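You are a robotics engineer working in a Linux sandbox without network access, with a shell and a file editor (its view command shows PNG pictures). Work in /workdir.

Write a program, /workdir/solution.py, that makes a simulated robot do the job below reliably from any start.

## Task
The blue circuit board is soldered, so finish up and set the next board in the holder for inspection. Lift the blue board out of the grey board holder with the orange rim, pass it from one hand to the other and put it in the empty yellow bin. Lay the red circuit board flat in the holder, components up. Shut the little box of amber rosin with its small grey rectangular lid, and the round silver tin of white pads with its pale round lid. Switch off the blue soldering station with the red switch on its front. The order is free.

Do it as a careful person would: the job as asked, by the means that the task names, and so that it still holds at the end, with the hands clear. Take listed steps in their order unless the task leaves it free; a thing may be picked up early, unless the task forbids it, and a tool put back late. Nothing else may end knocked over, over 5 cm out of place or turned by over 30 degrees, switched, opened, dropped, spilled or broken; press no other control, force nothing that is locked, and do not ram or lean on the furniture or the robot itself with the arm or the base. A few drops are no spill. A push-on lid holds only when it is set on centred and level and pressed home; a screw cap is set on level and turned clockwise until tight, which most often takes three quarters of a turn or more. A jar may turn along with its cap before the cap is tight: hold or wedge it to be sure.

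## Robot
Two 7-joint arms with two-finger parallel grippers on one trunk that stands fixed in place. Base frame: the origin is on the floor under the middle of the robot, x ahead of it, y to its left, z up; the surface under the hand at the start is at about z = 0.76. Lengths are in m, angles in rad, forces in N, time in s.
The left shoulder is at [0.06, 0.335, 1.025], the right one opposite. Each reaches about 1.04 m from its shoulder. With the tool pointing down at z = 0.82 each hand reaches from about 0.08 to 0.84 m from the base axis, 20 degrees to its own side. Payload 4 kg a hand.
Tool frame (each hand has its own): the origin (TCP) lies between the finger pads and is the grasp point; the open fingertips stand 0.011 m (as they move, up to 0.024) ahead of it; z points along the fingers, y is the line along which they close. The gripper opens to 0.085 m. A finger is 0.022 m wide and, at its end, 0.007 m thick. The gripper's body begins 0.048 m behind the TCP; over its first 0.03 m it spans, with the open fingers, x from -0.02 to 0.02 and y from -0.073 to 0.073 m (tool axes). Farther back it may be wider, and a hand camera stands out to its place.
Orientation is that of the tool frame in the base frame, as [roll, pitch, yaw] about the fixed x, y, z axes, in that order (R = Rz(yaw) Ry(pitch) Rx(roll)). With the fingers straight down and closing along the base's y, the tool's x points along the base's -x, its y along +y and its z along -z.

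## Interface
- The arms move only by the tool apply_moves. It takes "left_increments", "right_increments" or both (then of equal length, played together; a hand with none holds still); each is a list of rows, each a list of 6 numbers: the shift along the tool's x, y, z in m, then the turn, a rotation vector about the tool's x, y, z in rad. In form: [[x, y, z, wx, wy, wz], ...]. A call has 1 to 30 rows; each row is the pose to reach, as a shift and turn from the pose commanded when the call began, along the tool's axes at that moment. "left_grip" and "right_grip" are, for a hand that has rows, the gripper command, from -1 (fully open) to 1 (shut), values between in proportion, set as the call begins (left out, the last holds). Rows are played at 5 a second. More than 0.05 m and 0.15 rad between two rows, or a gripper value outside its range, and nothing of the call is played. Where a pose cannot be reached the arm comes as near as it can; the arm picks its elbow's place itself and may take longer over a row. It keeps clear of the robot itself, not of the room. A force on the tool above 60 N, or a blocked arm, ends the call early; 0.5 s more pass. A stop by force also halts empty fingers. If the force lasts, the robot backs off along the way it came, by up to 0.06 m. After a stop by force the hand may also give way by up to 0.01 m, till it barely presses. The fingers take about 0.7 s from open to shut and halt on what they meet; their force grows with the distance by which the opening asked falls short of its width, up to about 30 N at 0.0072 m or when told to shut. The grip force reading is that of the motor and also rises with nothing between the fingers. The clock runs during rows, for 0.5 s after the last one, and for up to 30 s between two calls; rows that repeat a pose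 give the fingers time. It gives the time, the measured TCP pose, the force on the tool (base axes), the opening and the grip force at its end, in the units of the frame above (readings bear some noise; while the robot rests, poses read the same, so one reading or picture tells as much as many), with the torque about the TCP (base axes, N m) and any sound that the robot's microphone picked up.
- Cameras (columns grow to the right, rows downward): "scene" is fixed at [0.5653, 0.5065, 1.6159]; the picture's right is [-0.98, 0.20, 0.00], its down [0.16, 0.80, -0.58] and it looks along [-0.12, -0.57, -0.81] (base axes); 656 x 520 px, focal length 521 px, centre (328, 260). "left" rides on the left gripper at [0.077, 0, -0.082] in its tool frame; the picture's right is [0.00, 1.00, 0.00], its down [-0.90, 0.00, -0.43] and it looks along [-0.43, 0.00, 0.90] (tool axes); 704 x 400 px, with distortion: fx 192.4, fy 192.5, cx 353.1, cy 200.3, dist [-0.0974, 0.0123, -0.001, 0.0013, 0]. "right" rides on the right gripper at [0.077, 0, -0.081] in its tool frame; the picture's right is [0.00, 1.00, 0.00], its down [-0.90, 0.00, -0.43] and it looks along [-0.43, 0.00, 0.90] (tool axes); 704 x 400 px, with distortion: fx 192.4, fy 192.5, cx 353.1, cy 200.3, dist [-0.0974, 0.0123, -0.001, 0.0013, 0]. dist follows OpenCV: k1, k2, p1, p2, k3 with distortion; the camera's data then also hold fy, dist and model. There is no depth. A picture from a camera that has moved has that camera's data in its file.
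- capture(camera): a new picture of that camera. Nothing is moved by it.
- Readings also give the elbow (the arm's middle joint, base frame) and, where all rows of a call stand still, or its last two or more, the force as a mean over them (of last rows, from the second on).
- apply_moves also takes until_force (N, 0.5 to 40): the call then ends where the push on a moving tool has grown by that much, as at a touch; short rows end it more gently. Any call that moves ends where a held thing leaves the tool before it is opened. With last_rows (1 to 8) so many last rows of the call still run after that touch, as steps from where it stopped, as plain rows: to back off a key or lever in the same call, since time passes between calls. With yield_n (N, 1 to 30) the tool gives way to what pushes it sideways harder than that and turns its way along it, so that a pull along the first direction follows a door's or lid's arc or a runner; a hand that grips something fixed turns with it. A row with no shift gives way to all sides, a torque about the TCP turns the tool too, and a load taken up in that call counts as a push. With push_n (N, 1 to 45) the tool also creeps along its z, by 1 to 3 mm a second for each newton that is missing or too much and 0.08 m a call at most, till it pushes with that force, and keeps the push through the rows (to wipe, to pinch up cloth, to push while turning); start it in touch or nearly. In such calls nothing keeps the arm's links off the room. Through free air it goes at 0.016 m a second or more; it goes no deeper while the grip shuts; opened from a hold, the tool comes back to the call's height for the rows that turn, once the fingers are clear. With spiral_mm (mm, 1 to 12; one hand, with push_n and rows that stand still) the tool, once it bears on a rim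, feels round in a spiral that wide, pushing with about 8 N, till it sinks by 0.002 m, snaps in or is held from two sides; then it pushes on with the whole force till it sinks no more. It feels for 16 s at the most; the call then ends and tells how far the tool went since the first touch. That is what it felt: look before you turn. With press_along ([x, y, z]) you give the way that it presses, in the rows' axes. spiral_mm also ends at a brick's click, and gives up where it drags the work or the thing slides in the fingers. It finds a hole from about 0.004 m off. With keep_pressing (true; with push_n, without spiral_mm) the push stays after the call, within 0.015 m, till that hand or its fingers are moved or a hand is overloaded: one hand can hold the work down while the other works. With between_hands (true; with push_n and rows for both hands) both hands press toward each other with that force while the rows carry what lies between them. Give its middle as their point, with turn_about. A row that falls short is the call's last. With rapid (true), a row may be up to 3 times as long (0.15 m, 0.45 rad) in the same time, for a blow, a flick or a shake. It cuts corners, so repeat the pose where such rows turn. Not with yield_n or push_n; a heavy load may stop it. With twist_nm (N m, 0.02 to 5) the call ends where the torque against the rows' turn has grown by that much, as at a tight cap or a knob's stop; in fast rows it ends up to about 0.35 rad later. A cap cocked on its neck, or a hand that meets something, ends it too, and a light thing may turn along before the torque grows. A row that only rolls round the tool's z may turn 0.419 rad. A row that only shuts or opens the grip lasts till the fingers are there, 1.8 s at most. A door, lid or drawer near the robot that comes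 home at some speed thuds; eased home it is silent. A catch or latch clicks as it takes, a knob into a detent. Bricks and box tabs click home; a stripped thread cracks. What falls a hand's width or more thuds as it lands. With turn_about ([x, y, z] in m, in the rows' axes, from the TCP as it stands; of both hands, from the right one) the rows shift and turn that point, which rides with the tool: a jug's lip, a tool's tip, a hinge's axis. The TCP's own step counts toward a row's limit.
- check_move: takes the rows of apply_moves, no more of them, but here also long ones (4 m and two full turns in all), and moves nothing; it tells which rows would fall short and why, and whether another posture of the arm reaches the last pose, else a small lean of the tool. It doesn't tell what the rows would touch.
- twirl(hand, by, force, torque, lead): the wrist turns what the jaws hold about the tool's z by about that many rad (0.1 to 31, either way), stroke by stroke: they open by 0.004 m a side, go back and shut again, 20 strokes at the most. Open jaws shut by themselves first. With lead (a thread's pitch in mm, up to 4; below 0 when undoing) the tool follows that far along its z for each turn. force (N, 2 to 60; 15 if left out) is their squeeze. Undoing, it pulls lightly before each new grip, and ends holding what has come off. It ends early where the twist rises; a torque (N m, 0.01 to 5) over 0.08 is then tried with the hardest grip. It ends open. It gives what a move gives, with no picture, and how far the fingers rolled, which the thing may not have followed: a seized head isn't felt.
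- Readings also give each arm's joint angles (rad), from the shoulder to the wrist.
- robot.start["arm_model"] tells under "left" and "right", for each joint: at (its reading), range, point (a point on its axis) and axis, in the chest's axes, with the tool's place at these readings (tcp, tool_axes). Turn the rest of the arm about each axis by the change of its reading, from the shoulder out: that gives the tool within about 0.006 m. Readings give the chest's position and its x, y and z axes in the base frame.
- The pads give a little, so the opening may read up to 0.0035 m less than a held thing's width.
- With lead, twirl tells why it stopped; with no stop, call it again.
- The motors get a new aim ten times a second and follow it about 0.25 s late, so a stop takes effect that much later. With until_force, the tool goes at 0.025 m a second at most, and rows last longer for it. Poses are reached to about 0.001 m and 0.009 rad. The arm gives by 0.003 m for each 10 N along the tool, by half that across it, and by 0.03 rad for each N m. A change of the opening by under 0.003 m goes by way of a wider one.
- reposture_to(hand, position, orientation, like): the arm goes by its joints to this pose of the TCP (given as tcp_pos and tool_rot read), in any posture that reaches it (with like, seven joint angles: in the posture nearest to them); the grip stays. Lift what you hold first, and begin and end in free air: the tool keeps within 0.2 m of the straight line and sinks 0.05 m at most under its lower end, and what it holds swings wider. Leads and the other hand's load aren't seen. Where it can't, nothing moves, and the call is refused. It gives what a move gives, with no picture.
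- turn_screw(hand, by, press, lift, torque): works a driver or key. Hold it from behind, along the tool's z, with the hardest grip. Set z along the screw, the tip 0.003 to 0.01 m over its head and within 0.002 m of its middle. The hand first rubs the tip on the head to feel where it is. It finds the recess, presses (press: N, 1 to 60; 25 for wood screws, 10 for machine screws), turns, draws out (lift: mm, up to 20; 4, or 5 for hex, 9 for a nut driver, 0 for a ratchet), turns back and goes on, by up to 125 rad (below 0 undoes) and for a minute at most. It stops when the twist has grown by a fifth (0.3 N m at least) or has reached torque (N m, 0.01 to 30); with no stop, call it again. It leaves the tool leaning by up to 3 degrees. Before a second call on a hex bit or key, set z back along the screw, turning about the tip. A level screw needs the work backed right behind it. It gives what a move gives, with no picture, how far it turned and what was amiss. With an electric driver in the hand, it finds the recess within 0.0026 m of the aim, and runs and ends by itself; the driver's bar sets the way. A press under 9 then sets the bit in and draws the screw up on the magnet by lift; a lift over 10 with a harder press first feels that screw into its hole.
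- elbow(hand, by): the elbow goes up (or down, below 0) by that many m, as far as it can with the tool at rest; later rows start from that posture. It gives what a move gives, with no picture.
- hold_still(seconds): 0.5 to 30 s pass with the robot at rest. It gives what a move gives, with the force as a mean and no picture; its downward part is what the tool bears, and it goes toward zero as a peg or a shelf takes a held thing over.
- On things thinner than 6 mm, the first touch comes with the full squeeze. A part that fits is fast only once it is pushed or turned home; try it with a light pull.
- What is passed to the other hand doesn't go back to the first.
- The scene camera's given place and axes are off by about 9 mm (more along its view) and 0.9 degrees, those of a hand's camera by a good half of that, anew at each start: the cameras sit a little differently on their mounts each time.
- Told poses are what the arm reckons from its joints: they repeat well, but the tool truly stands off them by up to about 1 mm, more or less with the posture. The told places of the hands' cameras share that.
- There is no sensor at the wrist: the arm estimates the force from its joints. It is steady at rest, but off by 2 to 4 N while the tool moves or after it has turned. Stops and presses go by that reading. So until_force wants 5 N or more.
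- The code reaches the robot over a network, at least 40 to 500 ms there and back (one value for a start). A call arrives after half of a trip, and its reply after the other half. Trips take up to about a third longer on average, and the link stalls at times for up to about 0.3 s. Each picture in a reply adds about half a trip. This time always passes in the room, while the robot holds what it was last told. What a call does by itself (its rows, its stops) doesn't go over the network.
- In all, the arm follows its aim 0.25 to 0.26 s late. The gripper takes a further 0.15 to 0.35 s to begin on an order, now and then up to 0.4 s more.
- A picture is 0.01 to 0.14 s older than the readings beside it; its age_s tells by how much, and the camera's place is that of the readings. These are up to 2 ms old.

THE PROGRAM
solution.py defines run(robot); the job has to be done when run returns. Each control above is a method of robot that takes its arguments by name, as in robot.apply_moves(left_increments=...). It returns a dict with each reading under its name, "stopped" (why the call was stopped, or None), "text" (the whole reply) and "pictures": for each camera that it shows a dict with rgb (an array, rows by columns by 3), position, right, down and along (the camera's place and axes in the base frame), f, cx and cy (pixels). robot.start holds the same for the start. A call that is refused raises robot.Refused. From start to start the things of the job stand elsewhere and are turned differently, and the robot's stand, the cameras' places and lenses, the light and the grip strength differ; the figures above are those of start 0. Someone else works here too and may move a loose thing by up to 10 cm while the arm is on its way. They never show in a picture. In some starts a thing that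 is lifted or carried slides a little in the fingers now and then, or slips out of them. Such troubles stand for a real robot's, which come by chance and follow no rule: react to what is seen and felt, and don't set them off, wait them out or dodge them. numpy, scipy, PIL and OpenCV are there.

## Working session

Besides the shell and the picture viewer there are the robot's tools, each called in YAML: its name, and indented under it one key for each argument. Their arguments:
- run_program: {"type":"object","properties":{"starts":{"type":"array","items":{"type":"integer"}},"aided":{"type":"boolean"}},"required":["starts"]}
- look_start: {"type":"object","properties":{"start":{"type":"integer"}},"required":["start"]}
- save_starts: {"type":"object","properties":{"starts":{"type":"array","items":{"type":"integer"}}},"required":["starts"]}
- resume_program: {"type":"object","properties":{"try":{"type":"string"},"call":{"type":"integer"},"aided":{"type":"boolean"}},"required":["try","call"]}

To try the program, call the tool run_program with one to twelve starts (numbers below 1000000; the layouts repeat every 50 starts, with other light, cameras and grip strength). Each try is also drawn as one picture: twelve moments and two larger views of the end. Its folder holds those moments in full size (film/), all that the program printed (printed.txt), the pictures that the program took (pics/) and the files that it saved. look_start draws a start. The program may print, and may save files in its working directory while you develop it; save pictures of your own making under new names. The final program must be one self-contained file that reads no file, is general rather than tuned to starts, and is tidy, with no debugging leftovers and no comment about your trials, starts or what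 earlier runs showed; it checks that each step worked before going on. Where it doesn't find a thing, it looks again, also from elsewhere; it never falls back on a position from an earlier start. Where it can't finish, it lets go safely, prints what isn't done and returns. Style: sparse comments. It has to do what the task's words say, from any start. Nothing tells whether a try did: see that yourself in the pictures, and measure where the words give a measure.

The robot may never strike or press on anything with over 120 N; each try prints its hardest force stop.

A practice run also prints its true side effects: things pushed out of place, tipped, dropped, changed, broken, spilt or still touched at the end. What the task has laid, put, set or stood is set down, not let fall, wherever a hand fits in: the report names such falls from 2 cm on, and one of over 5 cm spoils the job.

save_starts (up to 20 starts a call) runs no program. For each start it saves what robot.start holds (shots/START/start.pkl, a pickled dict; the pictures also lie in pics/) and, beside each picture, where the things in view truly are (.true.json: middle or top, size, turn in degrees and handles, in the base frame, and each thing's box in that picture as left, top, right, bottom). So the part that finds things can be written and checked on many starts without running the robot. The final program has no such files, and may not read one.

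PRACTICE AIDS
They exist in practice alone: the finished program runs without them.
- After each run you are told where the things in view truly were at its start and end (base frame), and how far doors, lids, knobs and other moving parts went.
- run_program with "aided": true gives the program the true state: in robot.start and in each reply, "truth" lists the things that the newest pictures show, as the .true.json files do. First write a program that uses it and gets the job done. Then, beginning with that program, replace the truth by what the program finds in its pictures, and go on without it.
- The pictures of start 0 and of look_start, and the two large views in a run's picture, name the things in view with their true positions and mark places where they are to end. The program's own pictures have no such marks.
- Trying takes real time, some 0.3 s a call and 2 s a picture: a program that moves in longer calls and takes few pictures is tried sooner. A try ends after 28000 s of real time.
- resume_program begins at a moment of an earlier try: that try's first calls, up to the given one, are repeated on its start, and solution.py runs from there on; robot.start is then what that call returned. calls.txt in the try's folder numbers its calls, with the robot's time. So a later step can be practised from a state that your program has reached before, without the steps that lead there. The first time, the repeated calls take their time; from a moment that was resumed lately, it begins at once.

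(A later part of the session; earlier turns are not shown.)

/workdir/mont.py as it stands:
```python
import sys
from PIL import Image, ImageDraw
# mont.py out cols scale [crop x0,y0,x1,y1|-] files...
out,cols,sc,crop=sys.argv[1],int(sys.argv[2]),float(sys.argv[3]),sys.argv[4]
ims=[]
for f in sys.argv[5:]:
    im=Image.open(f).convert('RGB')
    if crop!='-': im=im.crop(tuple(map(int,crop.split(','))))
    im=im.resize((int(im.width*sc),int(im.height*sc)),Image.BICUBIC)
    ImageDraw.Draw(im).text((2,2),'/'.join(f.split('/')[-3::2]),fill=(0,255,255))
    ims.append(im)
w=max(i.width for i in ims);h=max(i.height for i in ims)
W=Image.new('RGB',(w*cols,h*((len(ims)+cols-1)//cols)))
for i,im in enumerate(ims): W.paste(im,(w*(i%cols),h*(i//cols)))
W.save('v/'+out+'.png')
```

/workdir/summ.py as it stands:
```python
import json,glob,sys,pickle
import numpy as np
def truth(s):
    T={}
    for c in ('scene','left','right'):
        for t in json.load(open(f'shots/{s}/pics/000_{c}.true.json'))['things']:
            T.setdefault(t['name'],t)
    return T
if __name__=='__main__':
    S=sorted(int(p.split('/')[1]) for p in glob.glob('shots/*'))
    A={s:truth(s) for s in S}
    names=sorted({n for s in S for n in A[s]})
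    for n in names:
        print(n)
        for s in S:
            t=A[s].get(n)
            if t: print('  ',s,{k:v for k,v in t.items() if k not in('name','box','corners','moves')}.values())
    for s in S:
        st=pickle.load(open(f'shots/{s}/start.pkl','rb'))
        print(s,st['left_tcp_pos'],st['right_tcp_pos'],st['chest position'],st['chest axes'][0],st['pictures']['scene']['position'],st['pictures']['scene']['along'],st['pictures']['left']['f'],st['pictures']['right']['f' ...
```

View /workdir/v/a.png

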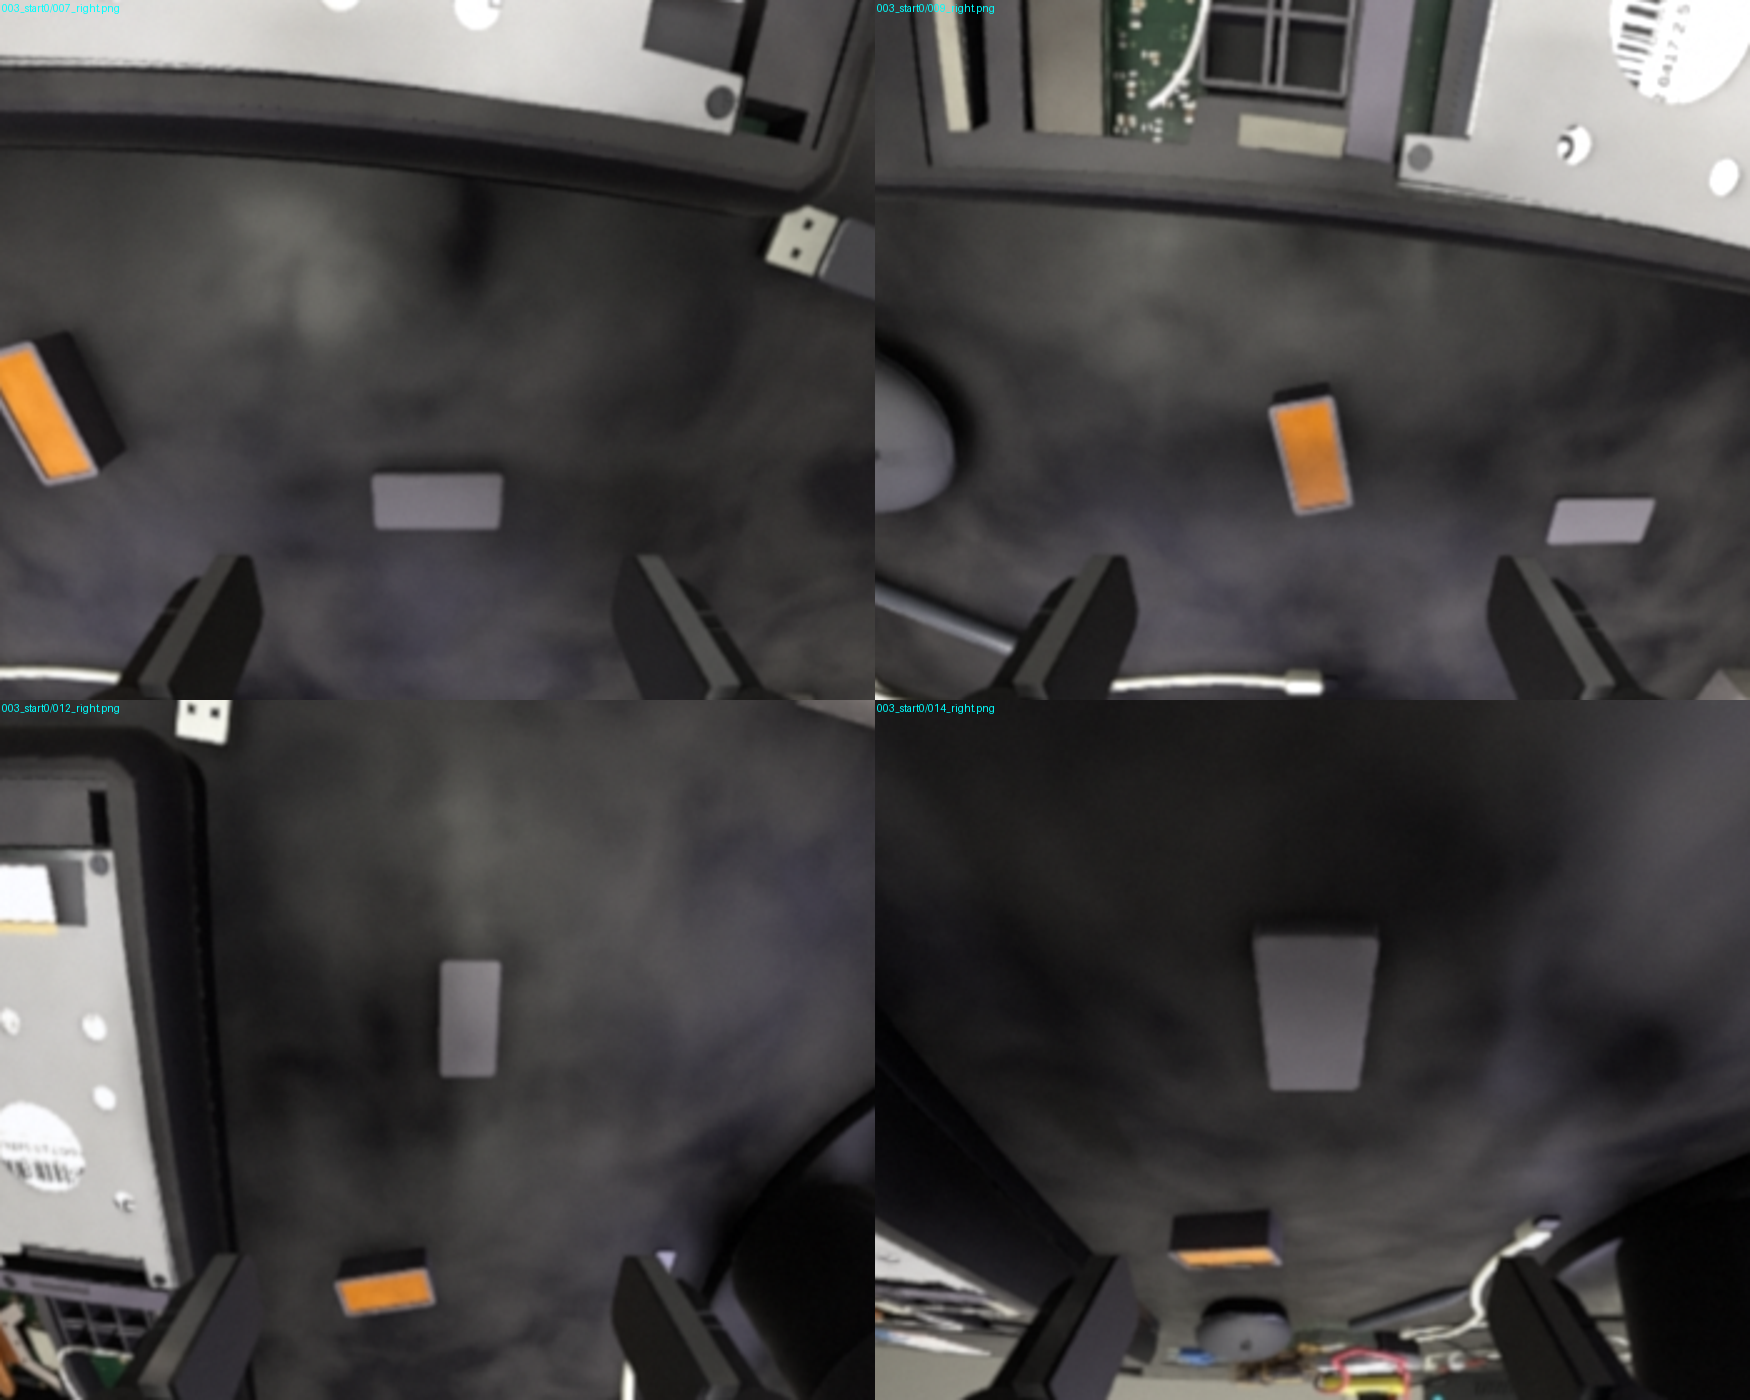

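View /workdir/v/b.png

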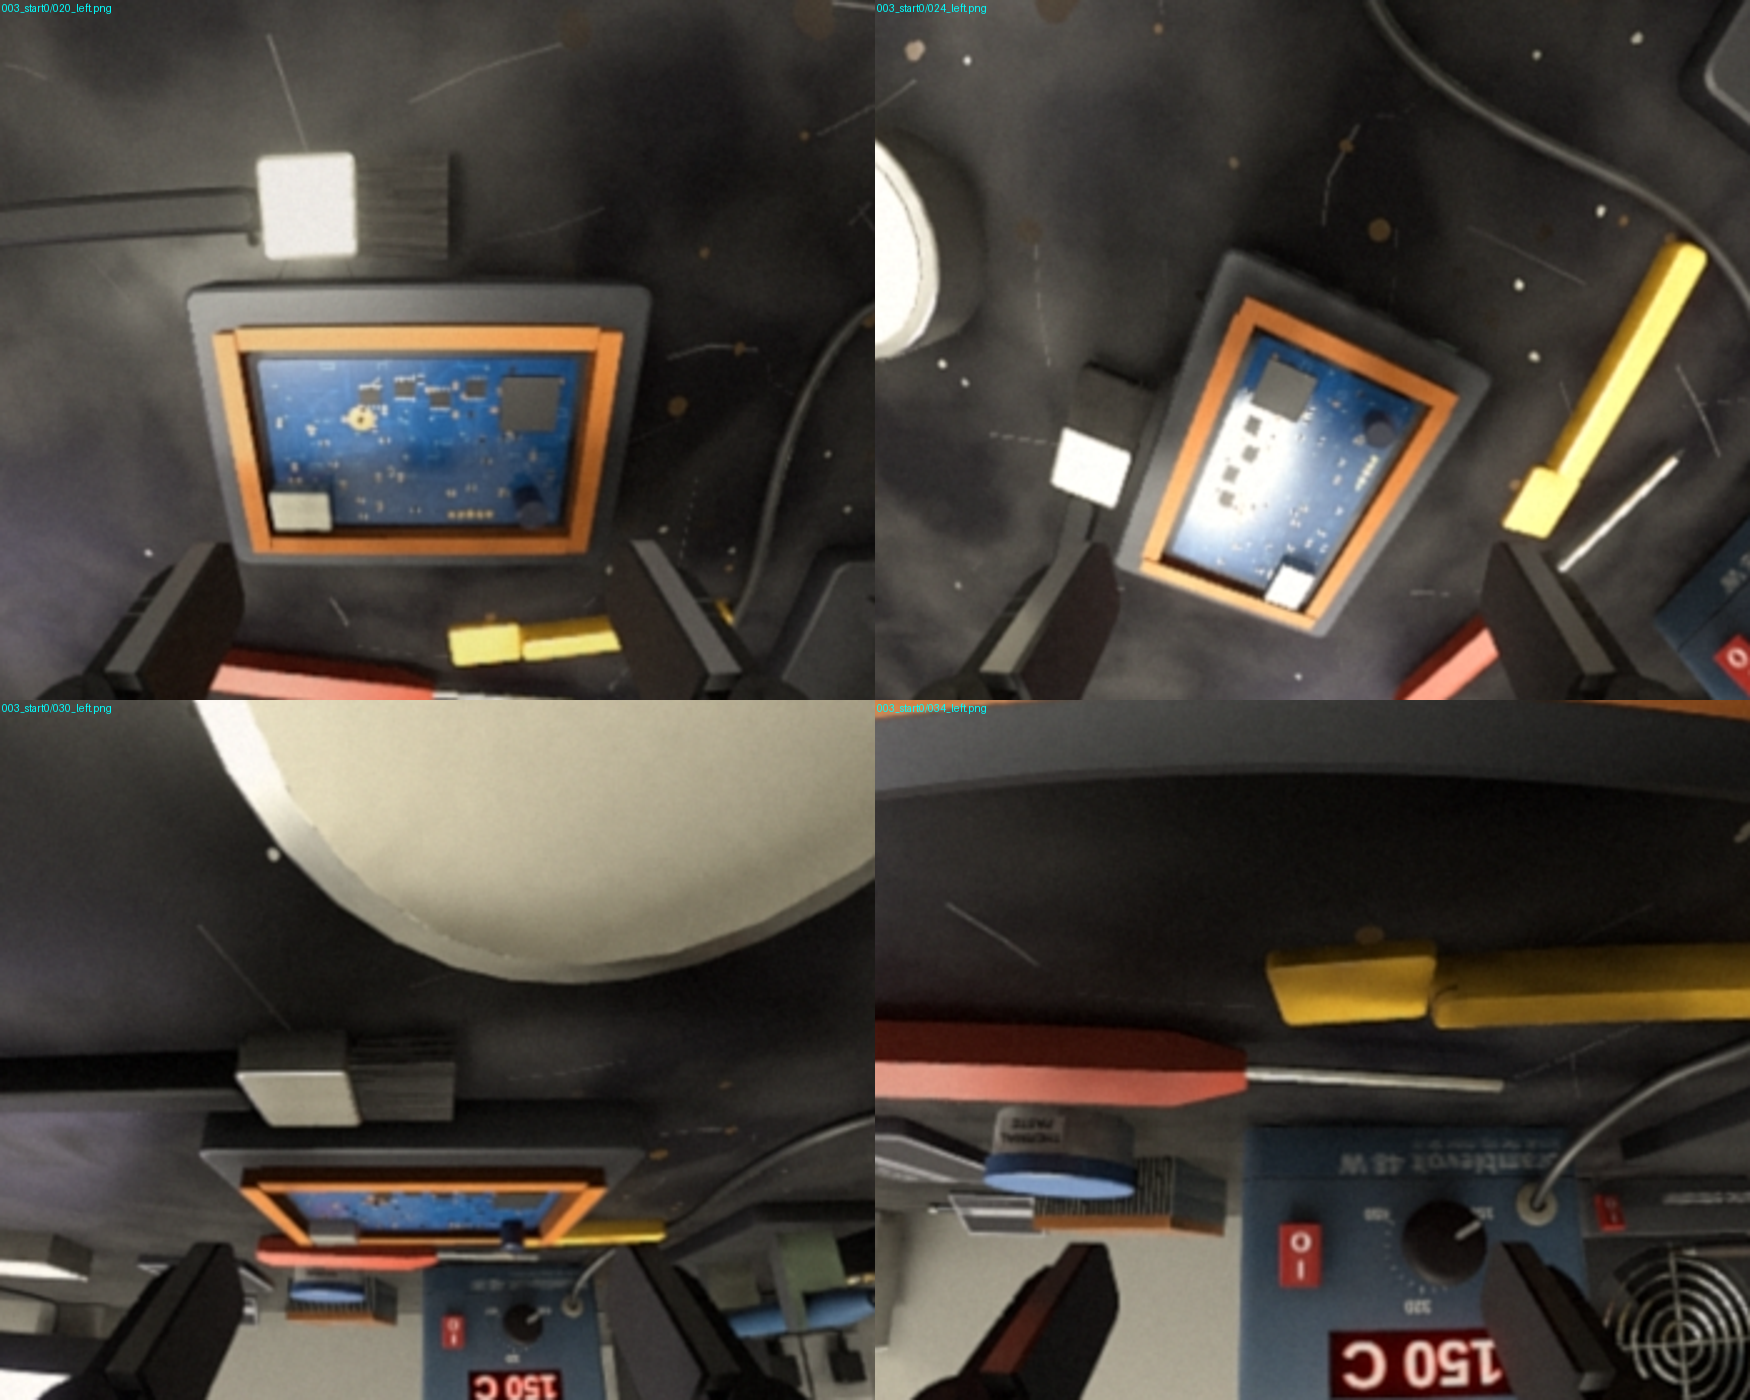

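View /workdir/v/c.png

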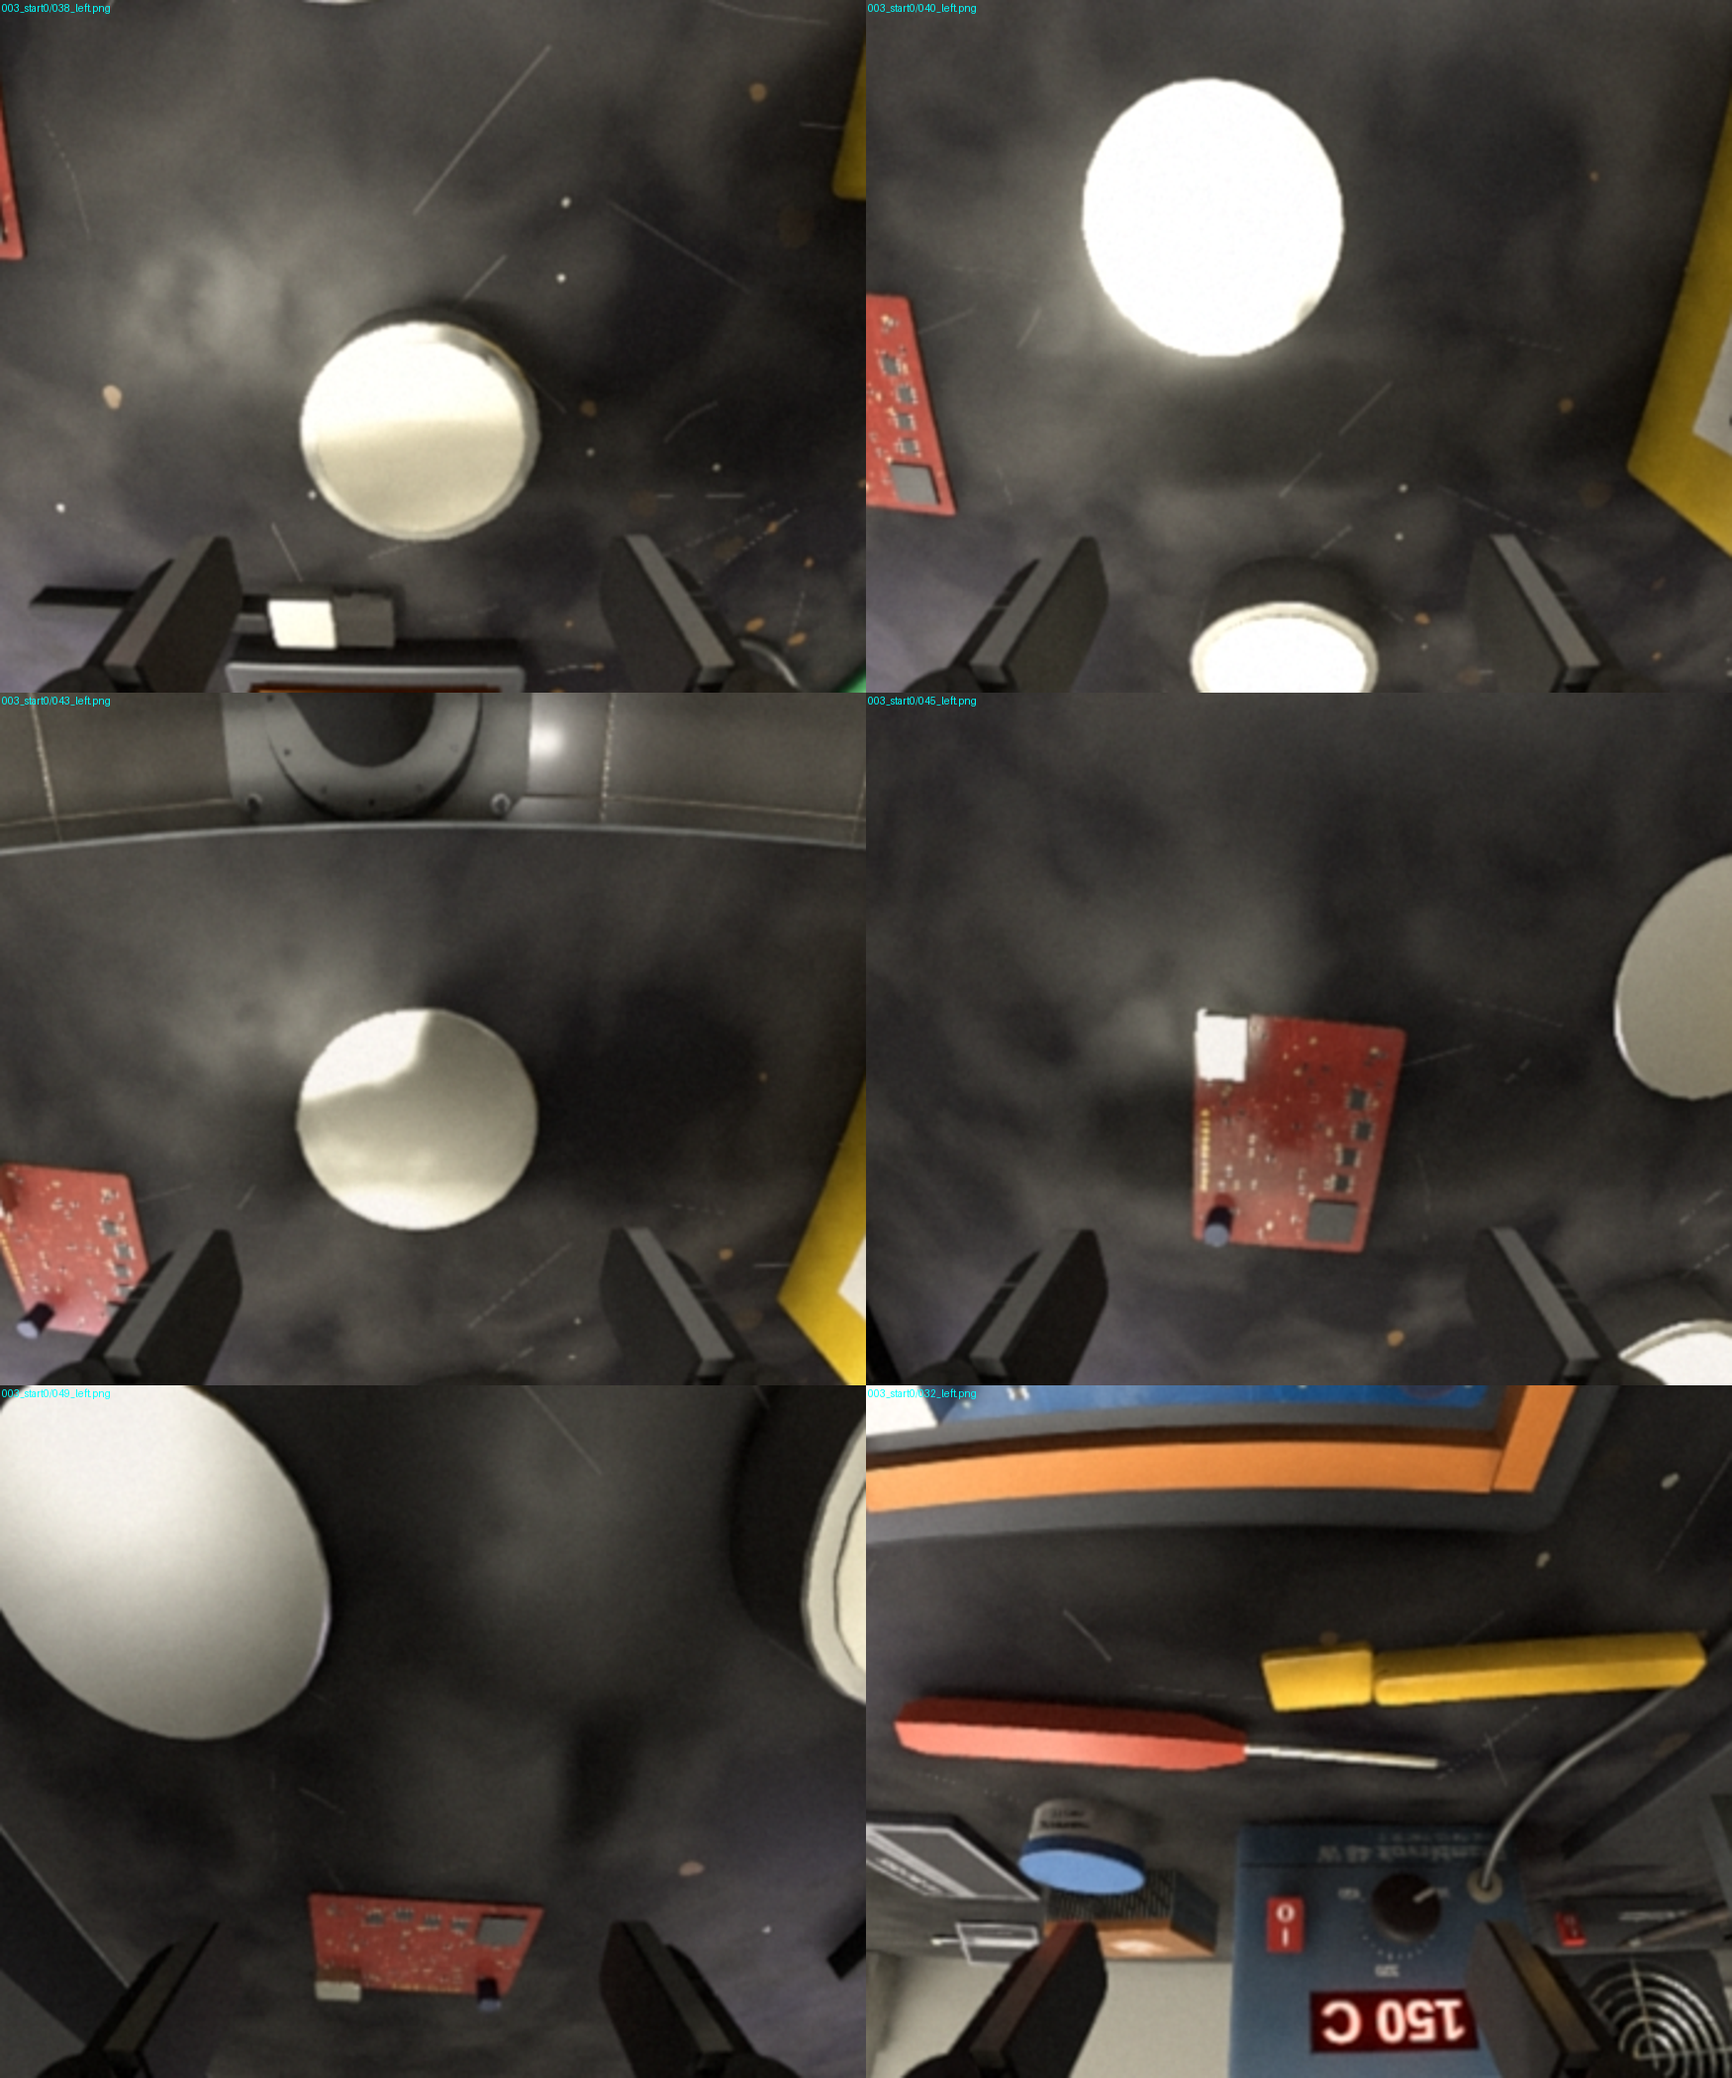

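```bash
cd /workdir; cat > dev/cam0.py <<'E'
import numpy as np, cv2, pickle
from scipy.spatial.transform import Rotation as Rot
from scipy.optimize import least_squares
class V:
    def __init__(s, pic, fix=np.zeros(6)):
        s.pic=pic; s.rgb=np.asarray(pic['rgb'])
        s.R0=Rot.from_matrix(np.array([pic['right'],pic['down'],pic['along']]).T).as_matrix(); s.p0=np.array(pic['position'])
        s.K=np.array([[pic['f'],0,pic['cx']],[0,pic.get('fy',pic['f']),pic['cy']],[0,0,1.]]); s.d=np.array(pic.get('dist',np.zeros(5)),float)
        s.set(fix)
    def set(s,fix):
        s.p=s.p0+s.R0@fix[:3]; s.R=s.R0@Rot.from_rotvec(fix[3:6]).as_matrix()
    def proj(s,P):
        c=(np.asarray(P)-s.p)@s.R; z=np.maximum(c[...,2],1e-6); x=c[...,0]/z;y=c[...,1]/z
        r=x*x+y*y;k1,k2,p1,p2,k3=s.d;g=1+r*(k1+r*(k2+r*k3))
        return np.stack([(x*g+2*p1*x*y+p2*(r+2*x*x))*s.K[0,0]+s.K[0,2],(y*g+p1*(r+2*y*y)+2*p2*x*y)*s.K[1,1]+s.K[1,2]],-1)
    def norm(s,uv):
        n=cv2.undistortPointsIter(np.asarray(uv,float).reshape(-1,1,2),s.K,s.d,None,None,(3,60,1e-9)).reshape(-1,2)
        n=np.c_[n,np.ones(len(n))]; return n/np.linalg.norm(n,axis=1,keepdims=True)
    def rays(s,uv): return s.norm(uv)@s.R.T
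    def plane(s,uv,z):
        r=s.rays(uv); return s.p+r*((z-s.p[2])/r[:,2:])
    def top(s,c,half,res,z):
        n=int(round(half/res)); a=np.arange(-n,n+1)*res
        X,Y=np.meshgrid(c[0]+a,c[1]+a,indexing='ij'); P=np.stack([X,Y,np.full_like(X,z)],-1)
        uv=np.clip(s.proj(P),-1e4,1e4).astype(np.float32)
        return cv2.remap(s.rgb,uv[...,0],uv[...,1],cv2.INTER_CUBIC),uv,P
def tri(vs,uvs):
    A=np.zeros((3,3));b=np.zeros(3)
    for v,uv in zip(vs,uvs):
        r=v.rays([uv])[0];M=np.eye(3)-np.outer(r,r);A+=M;b+=M@v.p
    return np.linalg.solve(A,b)
E
cat > dev/ba0.py <<'E'
import sys; sys.path.insert(0,'dev')
from cam0 import *
def calib(vs,extra=False,verbose=True):
    sift=cv2.SIFT_create(contrastThreshold=0.02)
    F=[]
    for v in vs:
        h=v.p[2]-0.76; res=h/250
        c=v.plane([[352,160]],0.76)[0]
        im,uv,P=v.top(c,res*350,res,0.765)
        ok=((uv[...,0]>5)&(uv[...,0]<698)&(uv[...,1]>5)&(uv[...,1]<235)).astype(np.uint8)
        k,d=sift.detectAndCompute(cv2.cvtColor(im,cv2.COLOR_RGB2GRAY),cv2.erode(ok,np.ones((9,9))))
        pt=np.array([x.pt for x in k])-0.25
        W=np.c_[P[0,0,0]+pt[:,1]*res,P[0,0,1]+pt[:,0]*res,np.full(len(pt),0.765)]
        F.append((W,v.proj(W),d))
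    M=[]
    for i in range(len(vs)):
        for j in range(i):
            m=cv2.BFMatcher().knnMatch(F[i][2],F[j][2],k=2)
            m=[(a.queryIdx,a.trainIdx) for a,b in m if a.distance<0.7*b.distance and np.linalg.norm(F[i][0][a.queryIdx]-F[j][0][a.trainIdx])<0.03]
            if len(m)>5 and np.linalg.norm(vs[i].p-vs[j].p)>0.03:
                m=np.array(m); M.append((i,j,F[i][1][m[:,0]],F[j][1][m[:,1]]))
    K0=vs[0].K.copy()
    def res(x,pts=False):
        for v in vs:
            v.set(x)
            if extra: v.K=K0+np.array([[x[6],0,x[7]],[0,x[6],x[8]],[0,0,0]])*100
        o=[];Q=[]
        for i,j,a,b in M:
            ra,rb=vs[i].rays(a),vs[j].rays(b);t=vs[j].p-vs[i].p;t/=np.linalg.norm(t)
            e=np.cross(ra,rb)@t/np.sqrt((np.cross(t,ra)**2).sum(1)+(np.cross(t,rb)**2).sum(1))
            o.append(e*192)
            if pts:
                n=np.cross(ra,rb); s=(np.cross(vs[j].p-vs[i].p,rb)*n).sum(1)/(n*n).sum(1); Q.append((vs[i].p+ra*s[:,None])[(abs(e*192)<.5)&(np.linalg.norm(n,axis=1)>.25)])
        return np.vstack(Q) if pts else np.concatenate(o+[x[:3]/0.005*0.3,x[3:6]/0.01*.3])
    r=least_squares(res,np.zeros(9 if extra else 6),loss='soft_l1',f_scale=1,x_scale=0.01)
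    r=least_squares(res,r.x,loss='cauchy',f_scale=0.3,x_scale=0.01)
    if verbose:
        print('n',len(r.fun),'med',np.median(abs(r.fun)),'x',(r.x*1000).round(2),'sd',(np.sqrt(np.diag(np.linalg.inv(r.jac.T@r.jac)))*0.25*1000).round(2))
        Q=res(r.x,True); print(np.histogram(Q[:,2],np.arange(0.752,0.772,0.001))[0])
    res(r.x)
    return r.x
if __name__=='__main__':
    S=pickle.load(open(sys.argv[1]+'/shots.pkl','rb'))
    for c in ('left','right'):
        for e in (False,True):
            calib([V(s) for s in S if s['cam']==c and s['along'][2]<-0.6],e)
E
python3 dev/ba0.py runs/003_start0
```

```text
n 109 med 0.1953596931021132 x [ 2.17  2.19  5.03 -8.75  0.61 -1.5 ] sd [0.32 4.3  9.23 1.27 1.92 1.31]
[ 0  0  0  0  0  1  0  2  0  1  9  3  7 18  7  1  0  1  1  2]
n 109 med 0.18625712675222933 x [  2.02   0.08   3.92   6.18 -10.83  -0.6  -51.6  -20.77 -44.4 ] sd [ 0.35  3.01  6.33  5.71  8.04  1.29 21.12 15.66 15.78]
[ 0  0  0  0  0  0  1  0  8  1  1  1  0  0  5  2  1  1 12 17]
n 109 med 0.16745583832327748 x [-1.02  0.66 -0.41 -8.59 -0.06  0.63] sd [0.18 1.86 3.78 1.02 0.81 1.3 ]
[0 0 0 0 0 0 0 0 0 0 0 0 0 1 1 0 0 0 0 0]
n 109 med 0.17415265184484818 x [ -0.9    0.48  -0.14  -4.37  -0.93   0.49   5.35  -1.27 -10.1 ] sd [ 0.25  1.89  3.78  5.06  3.59  1.68  6.5   7.09 10.72]
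[0 0 0 0 0 0 0 0 0 0 0 0 0 1 2 0 0 0 0 0]
```

```bash
cd /workdir; python3 mont.py a 3 1 - $(for s in 12 17 21 24 26 27; do echo shots/$s/pics/000_scene.png; done); python3 mont.py b 2 1.4 - runs/003_start0/pics/012_right.png runs/003_start0/pics/014_right.png runs/003_start0/pics/032_left.png runs/003_start0/pics/004_right.png
```

```text
(no output)
```

View /workdir/v/a.png

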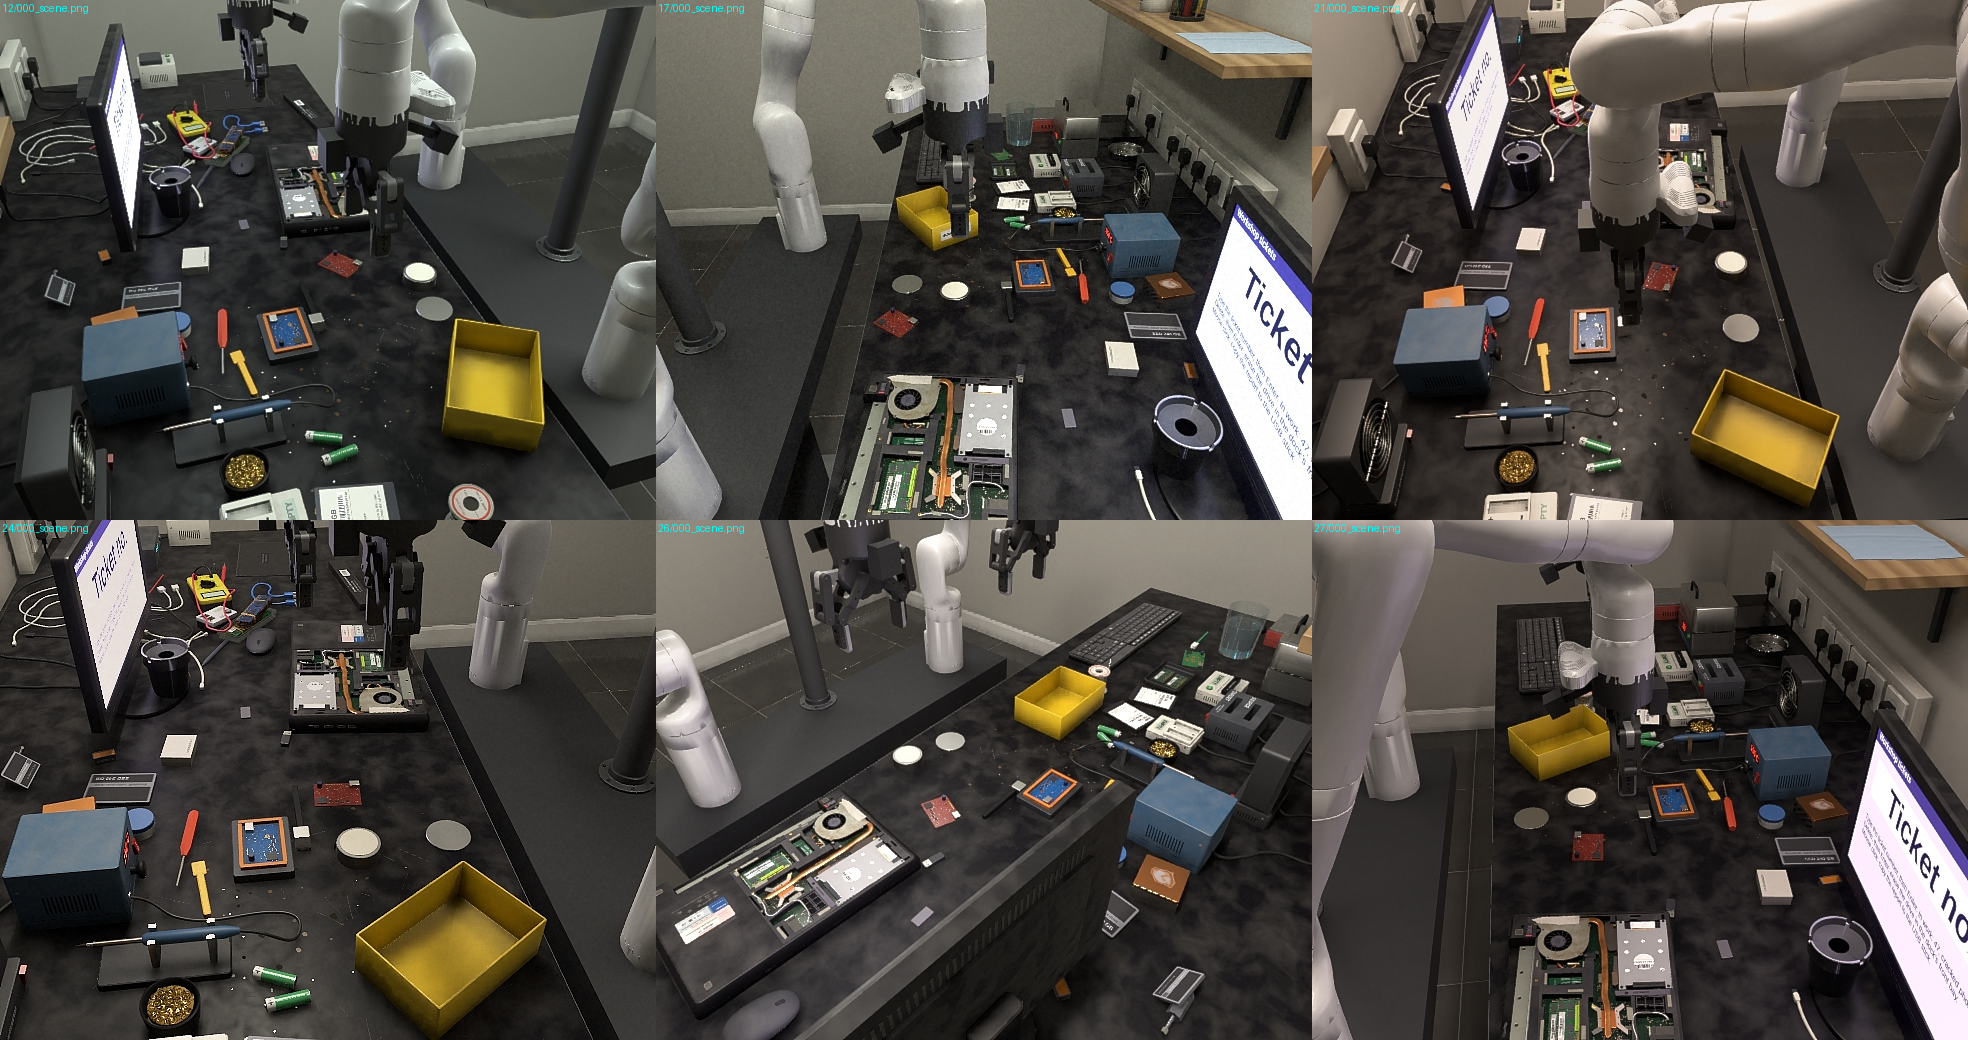

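View /workdir/v/b.png

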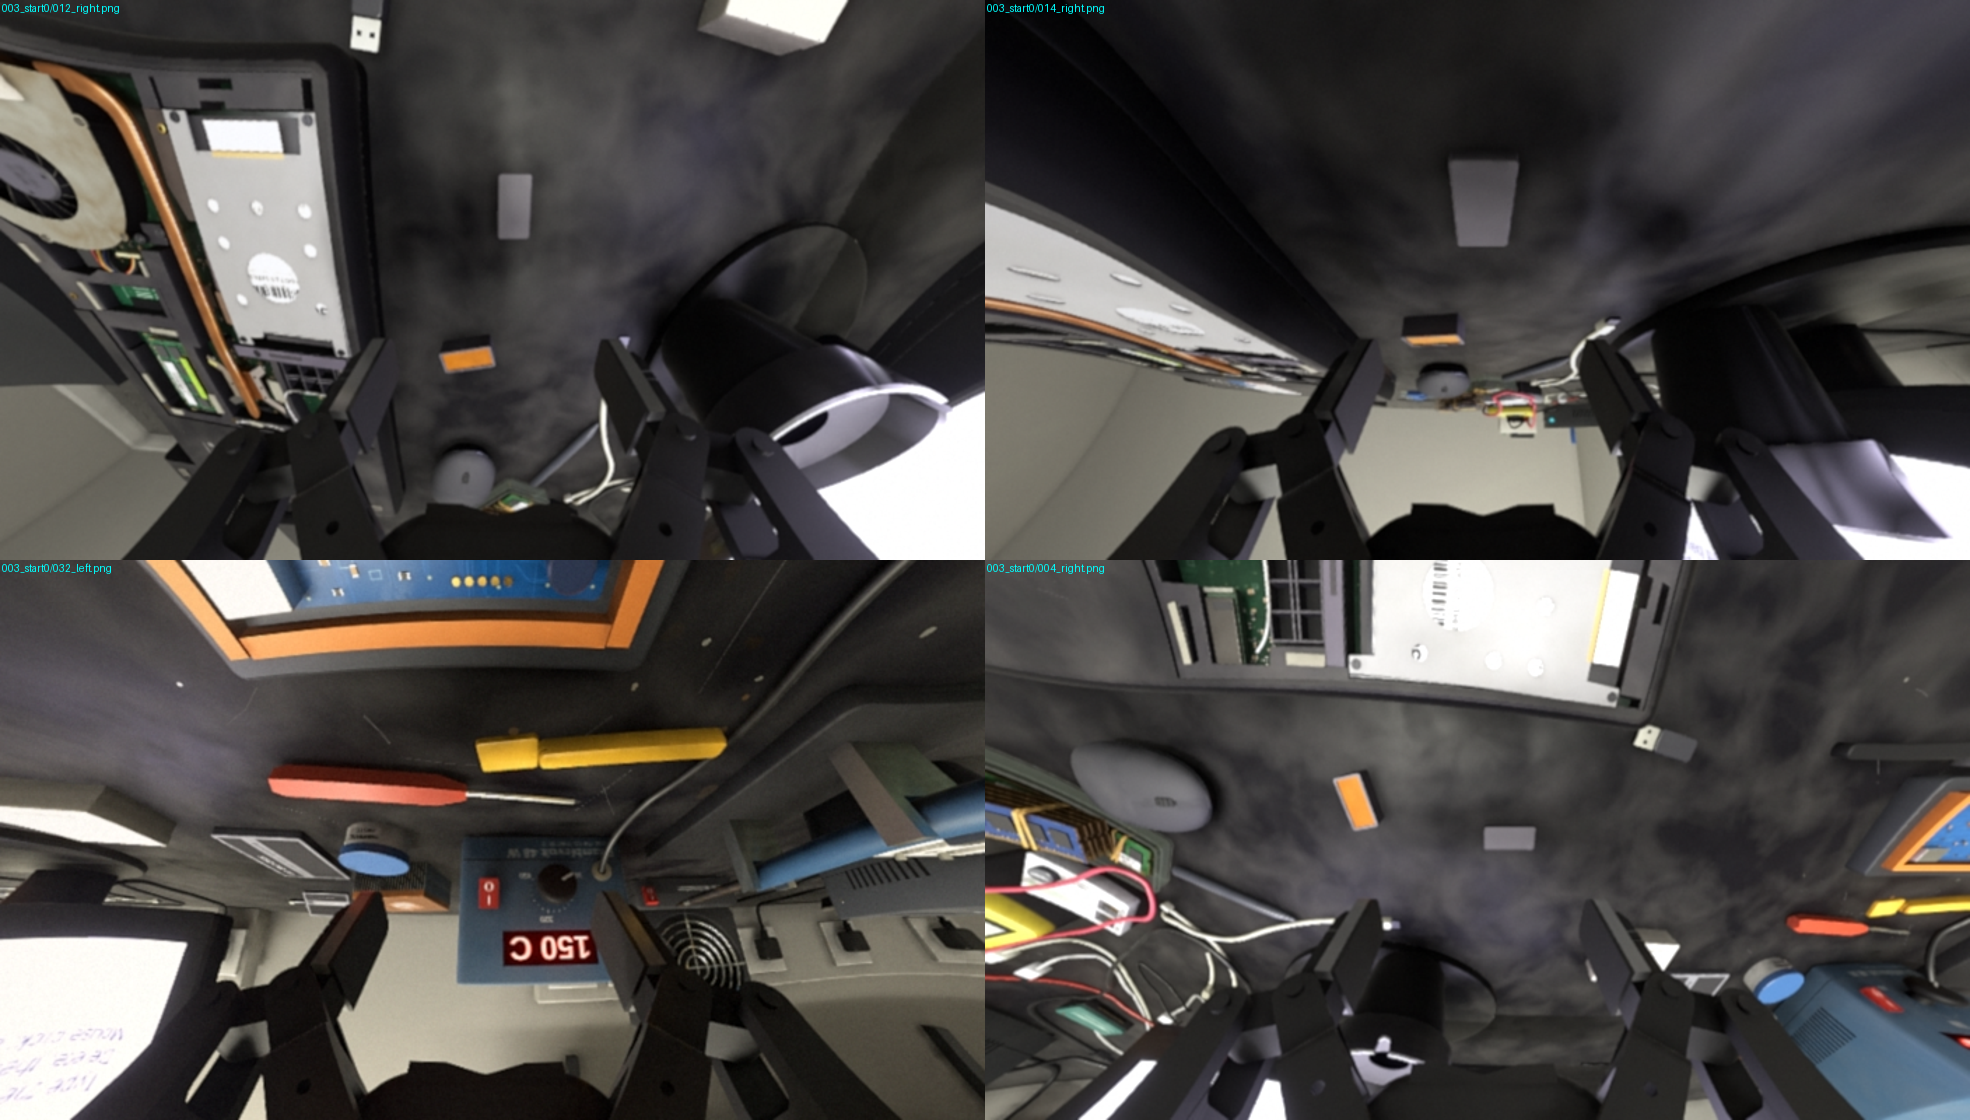

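```bash
cd /workdir; cat > dev/mon.py <<'E'
import sys; sys.path[:0]=['dev','.']
from cam0 import *
from summ import truth
def sv(s,c='scene'):
    st=pickle.load(open(f'shots/{s}/start.pkl','rb')); v=V(st['pictures'][c])
    o=np.array(truth(s)['board holder bed']['top'])-[0.58,0.07,0.774]
    v.p=v.p-o; v.o=o; v.st=st
    return v
if __name__=='__main__':
    def T(n,d):
        vs=[sv(s) for s in d]; P=tri(vs,list(d.values())); print(n,P.round(3),[ (v.proj(P)-u).round(0).tolist() for v,u in zip(vs,d.values())])
    T('front bottom left',{0:(139,246),12:(135,250),21:(1476-1312,227),24:(117,732-520),17:(1190-656,337),27:(1839-1312,901-520)})
    T('front top left',{0:(84,140),12:(102,104),21:(1445-1312,106),24:(63,568-520),17:(1234-656,189),27:(1876-1312,712-520)})
    T('ashtray top',{0:(174,161),12:(170,178),21:(1521-1312,153),24:(165,652-520),17:(1188-656,422),27:(1784-1312,941-520)})
    T('station top front right',{0:(163,338),12:(173,312),21:(1484-1312,306),24:(125,808-520),17:(1110-656,231),27:(1753-1312,756-520)})
    T('station top back right',{0:(98,346),12:(86,321),21:(1407-1312,306),24:(13,816-520),17:(1180-656,232),27:(1832-1312,757-520)})
    T('station top front left',{0:(166,395),12:(184,371),21:(1487-1312,359),24:(120,872-520),17:(1102-656,213),27:(1749-1312,727-520)})
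    T('thing',{0:(75,283),12:(60,290),21:(1407-1312,257),24:(20,770-520),26:(1178-656,985-520)})
    T('ssd',{0:(154,293),12:(151,296),21:(1483-1312,276),24:(120,789-520),17:(1154-656,326),27:(1807-1312,851-520)})
    T('heatsink',{0:(121,329),17:(1169-656,285),27:(1821-1312,806-520),26:(1162-656,877-520)})
    T('paste',{0:(172,326),17:(1122-656,289),27:(1770-1312,811-520),21:(1496-1312,307)})
    print([sv(s).K[0,0] for s in range(10)])
E
python3 dev/mon.py; python3 mont.py a 3 2 100,0,430,260 shots/17/pics/000_scene.png shots/26/pics/000_scene.png shots/7/pics/000_scene.png;  python3 mont.py b 3 2 300,0,630,260 shots/12/pics/000_scene.png shots/1/pics/000_scene.png shots/24/pics/000_scene.png; python3 mont.py c 1 1 - v/a.png v/b.png
```

```text
front bottom left [ 0.797 -0.194  0.788] [[6.0, -4.0], [2.0, 8.0], [-6.0, -7.0], [2.0, 2.0], [-1.0, 21.0], [2.0, -25.0]]
front top left [ 0.801 -0.17   1.077] [[4.0, -1.0], [-0.0, 14.0], [-13.0, -8.0], [11.0, -5.0], [2.0, 2.0], [-4.0, -3.0]]
ashtray top [ 0.704 -0.352  0.843] [[9.0, 0.0], [6.0, 8.0], [-3.0, -5.0], [12.0, 0.0], [-13.0, -4.0], [43.0, -7.0]]
station top front right [0.738 0.079 0.858] [[7.0, 3.0], [5.0, 5.0], [-3.0, -7.0], [11.0, 1.0], [6.0, 4.0], [6.0, -8.0]]
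station top back right [0.867 0.065 0.854] [[-9.0, 3.0], [2.0, 9.0], [-5.0, -7.0], [18.0, -3.0], [2.0, 7.0], [-3.0, -9.0]]
station top front left [0.74  0.177 0.847] [[6.0, 6.0], [1.0, -2.0], [-13.0, -6.0], [8.0, -0.0], [3.0, 3.0], [-4.0, -2.0]]
thing [ 0.936 -0.143  0.765] [[1.0, -2.0], [1.0, 8.0], [-10.0, -7.0], [6.0, 2.0], [-6.0, -5.0]]
ssd [ 0.782 -0.088  0.758] [[3.0, -0.0], [1.0, 8.0], [-7.0, -8.0], [6.0, 1.0], [1.0, 2.0], [-1.0, -4.0]]
heatsink [ 0.84  -0.002  0.781] [[1.0, 2.0], [4.0, 4.0], [2.0, -3.0], [-4.0, -4.0]]
paste [0.744 0.009 0.77 ] [[5.0, 4.0], [-0.0, 2.0], [-1.0, -1.0], [-6.0, -5.0]]
[np.float64(520.7), np.float64(639.1), np.float64(539.4), np.float64(634.3), np.float64(714.3), np.float64(569.4), np.float64(714.3), np.float64(664.3), np.float64(621.5), np.float64(504.2)]
```

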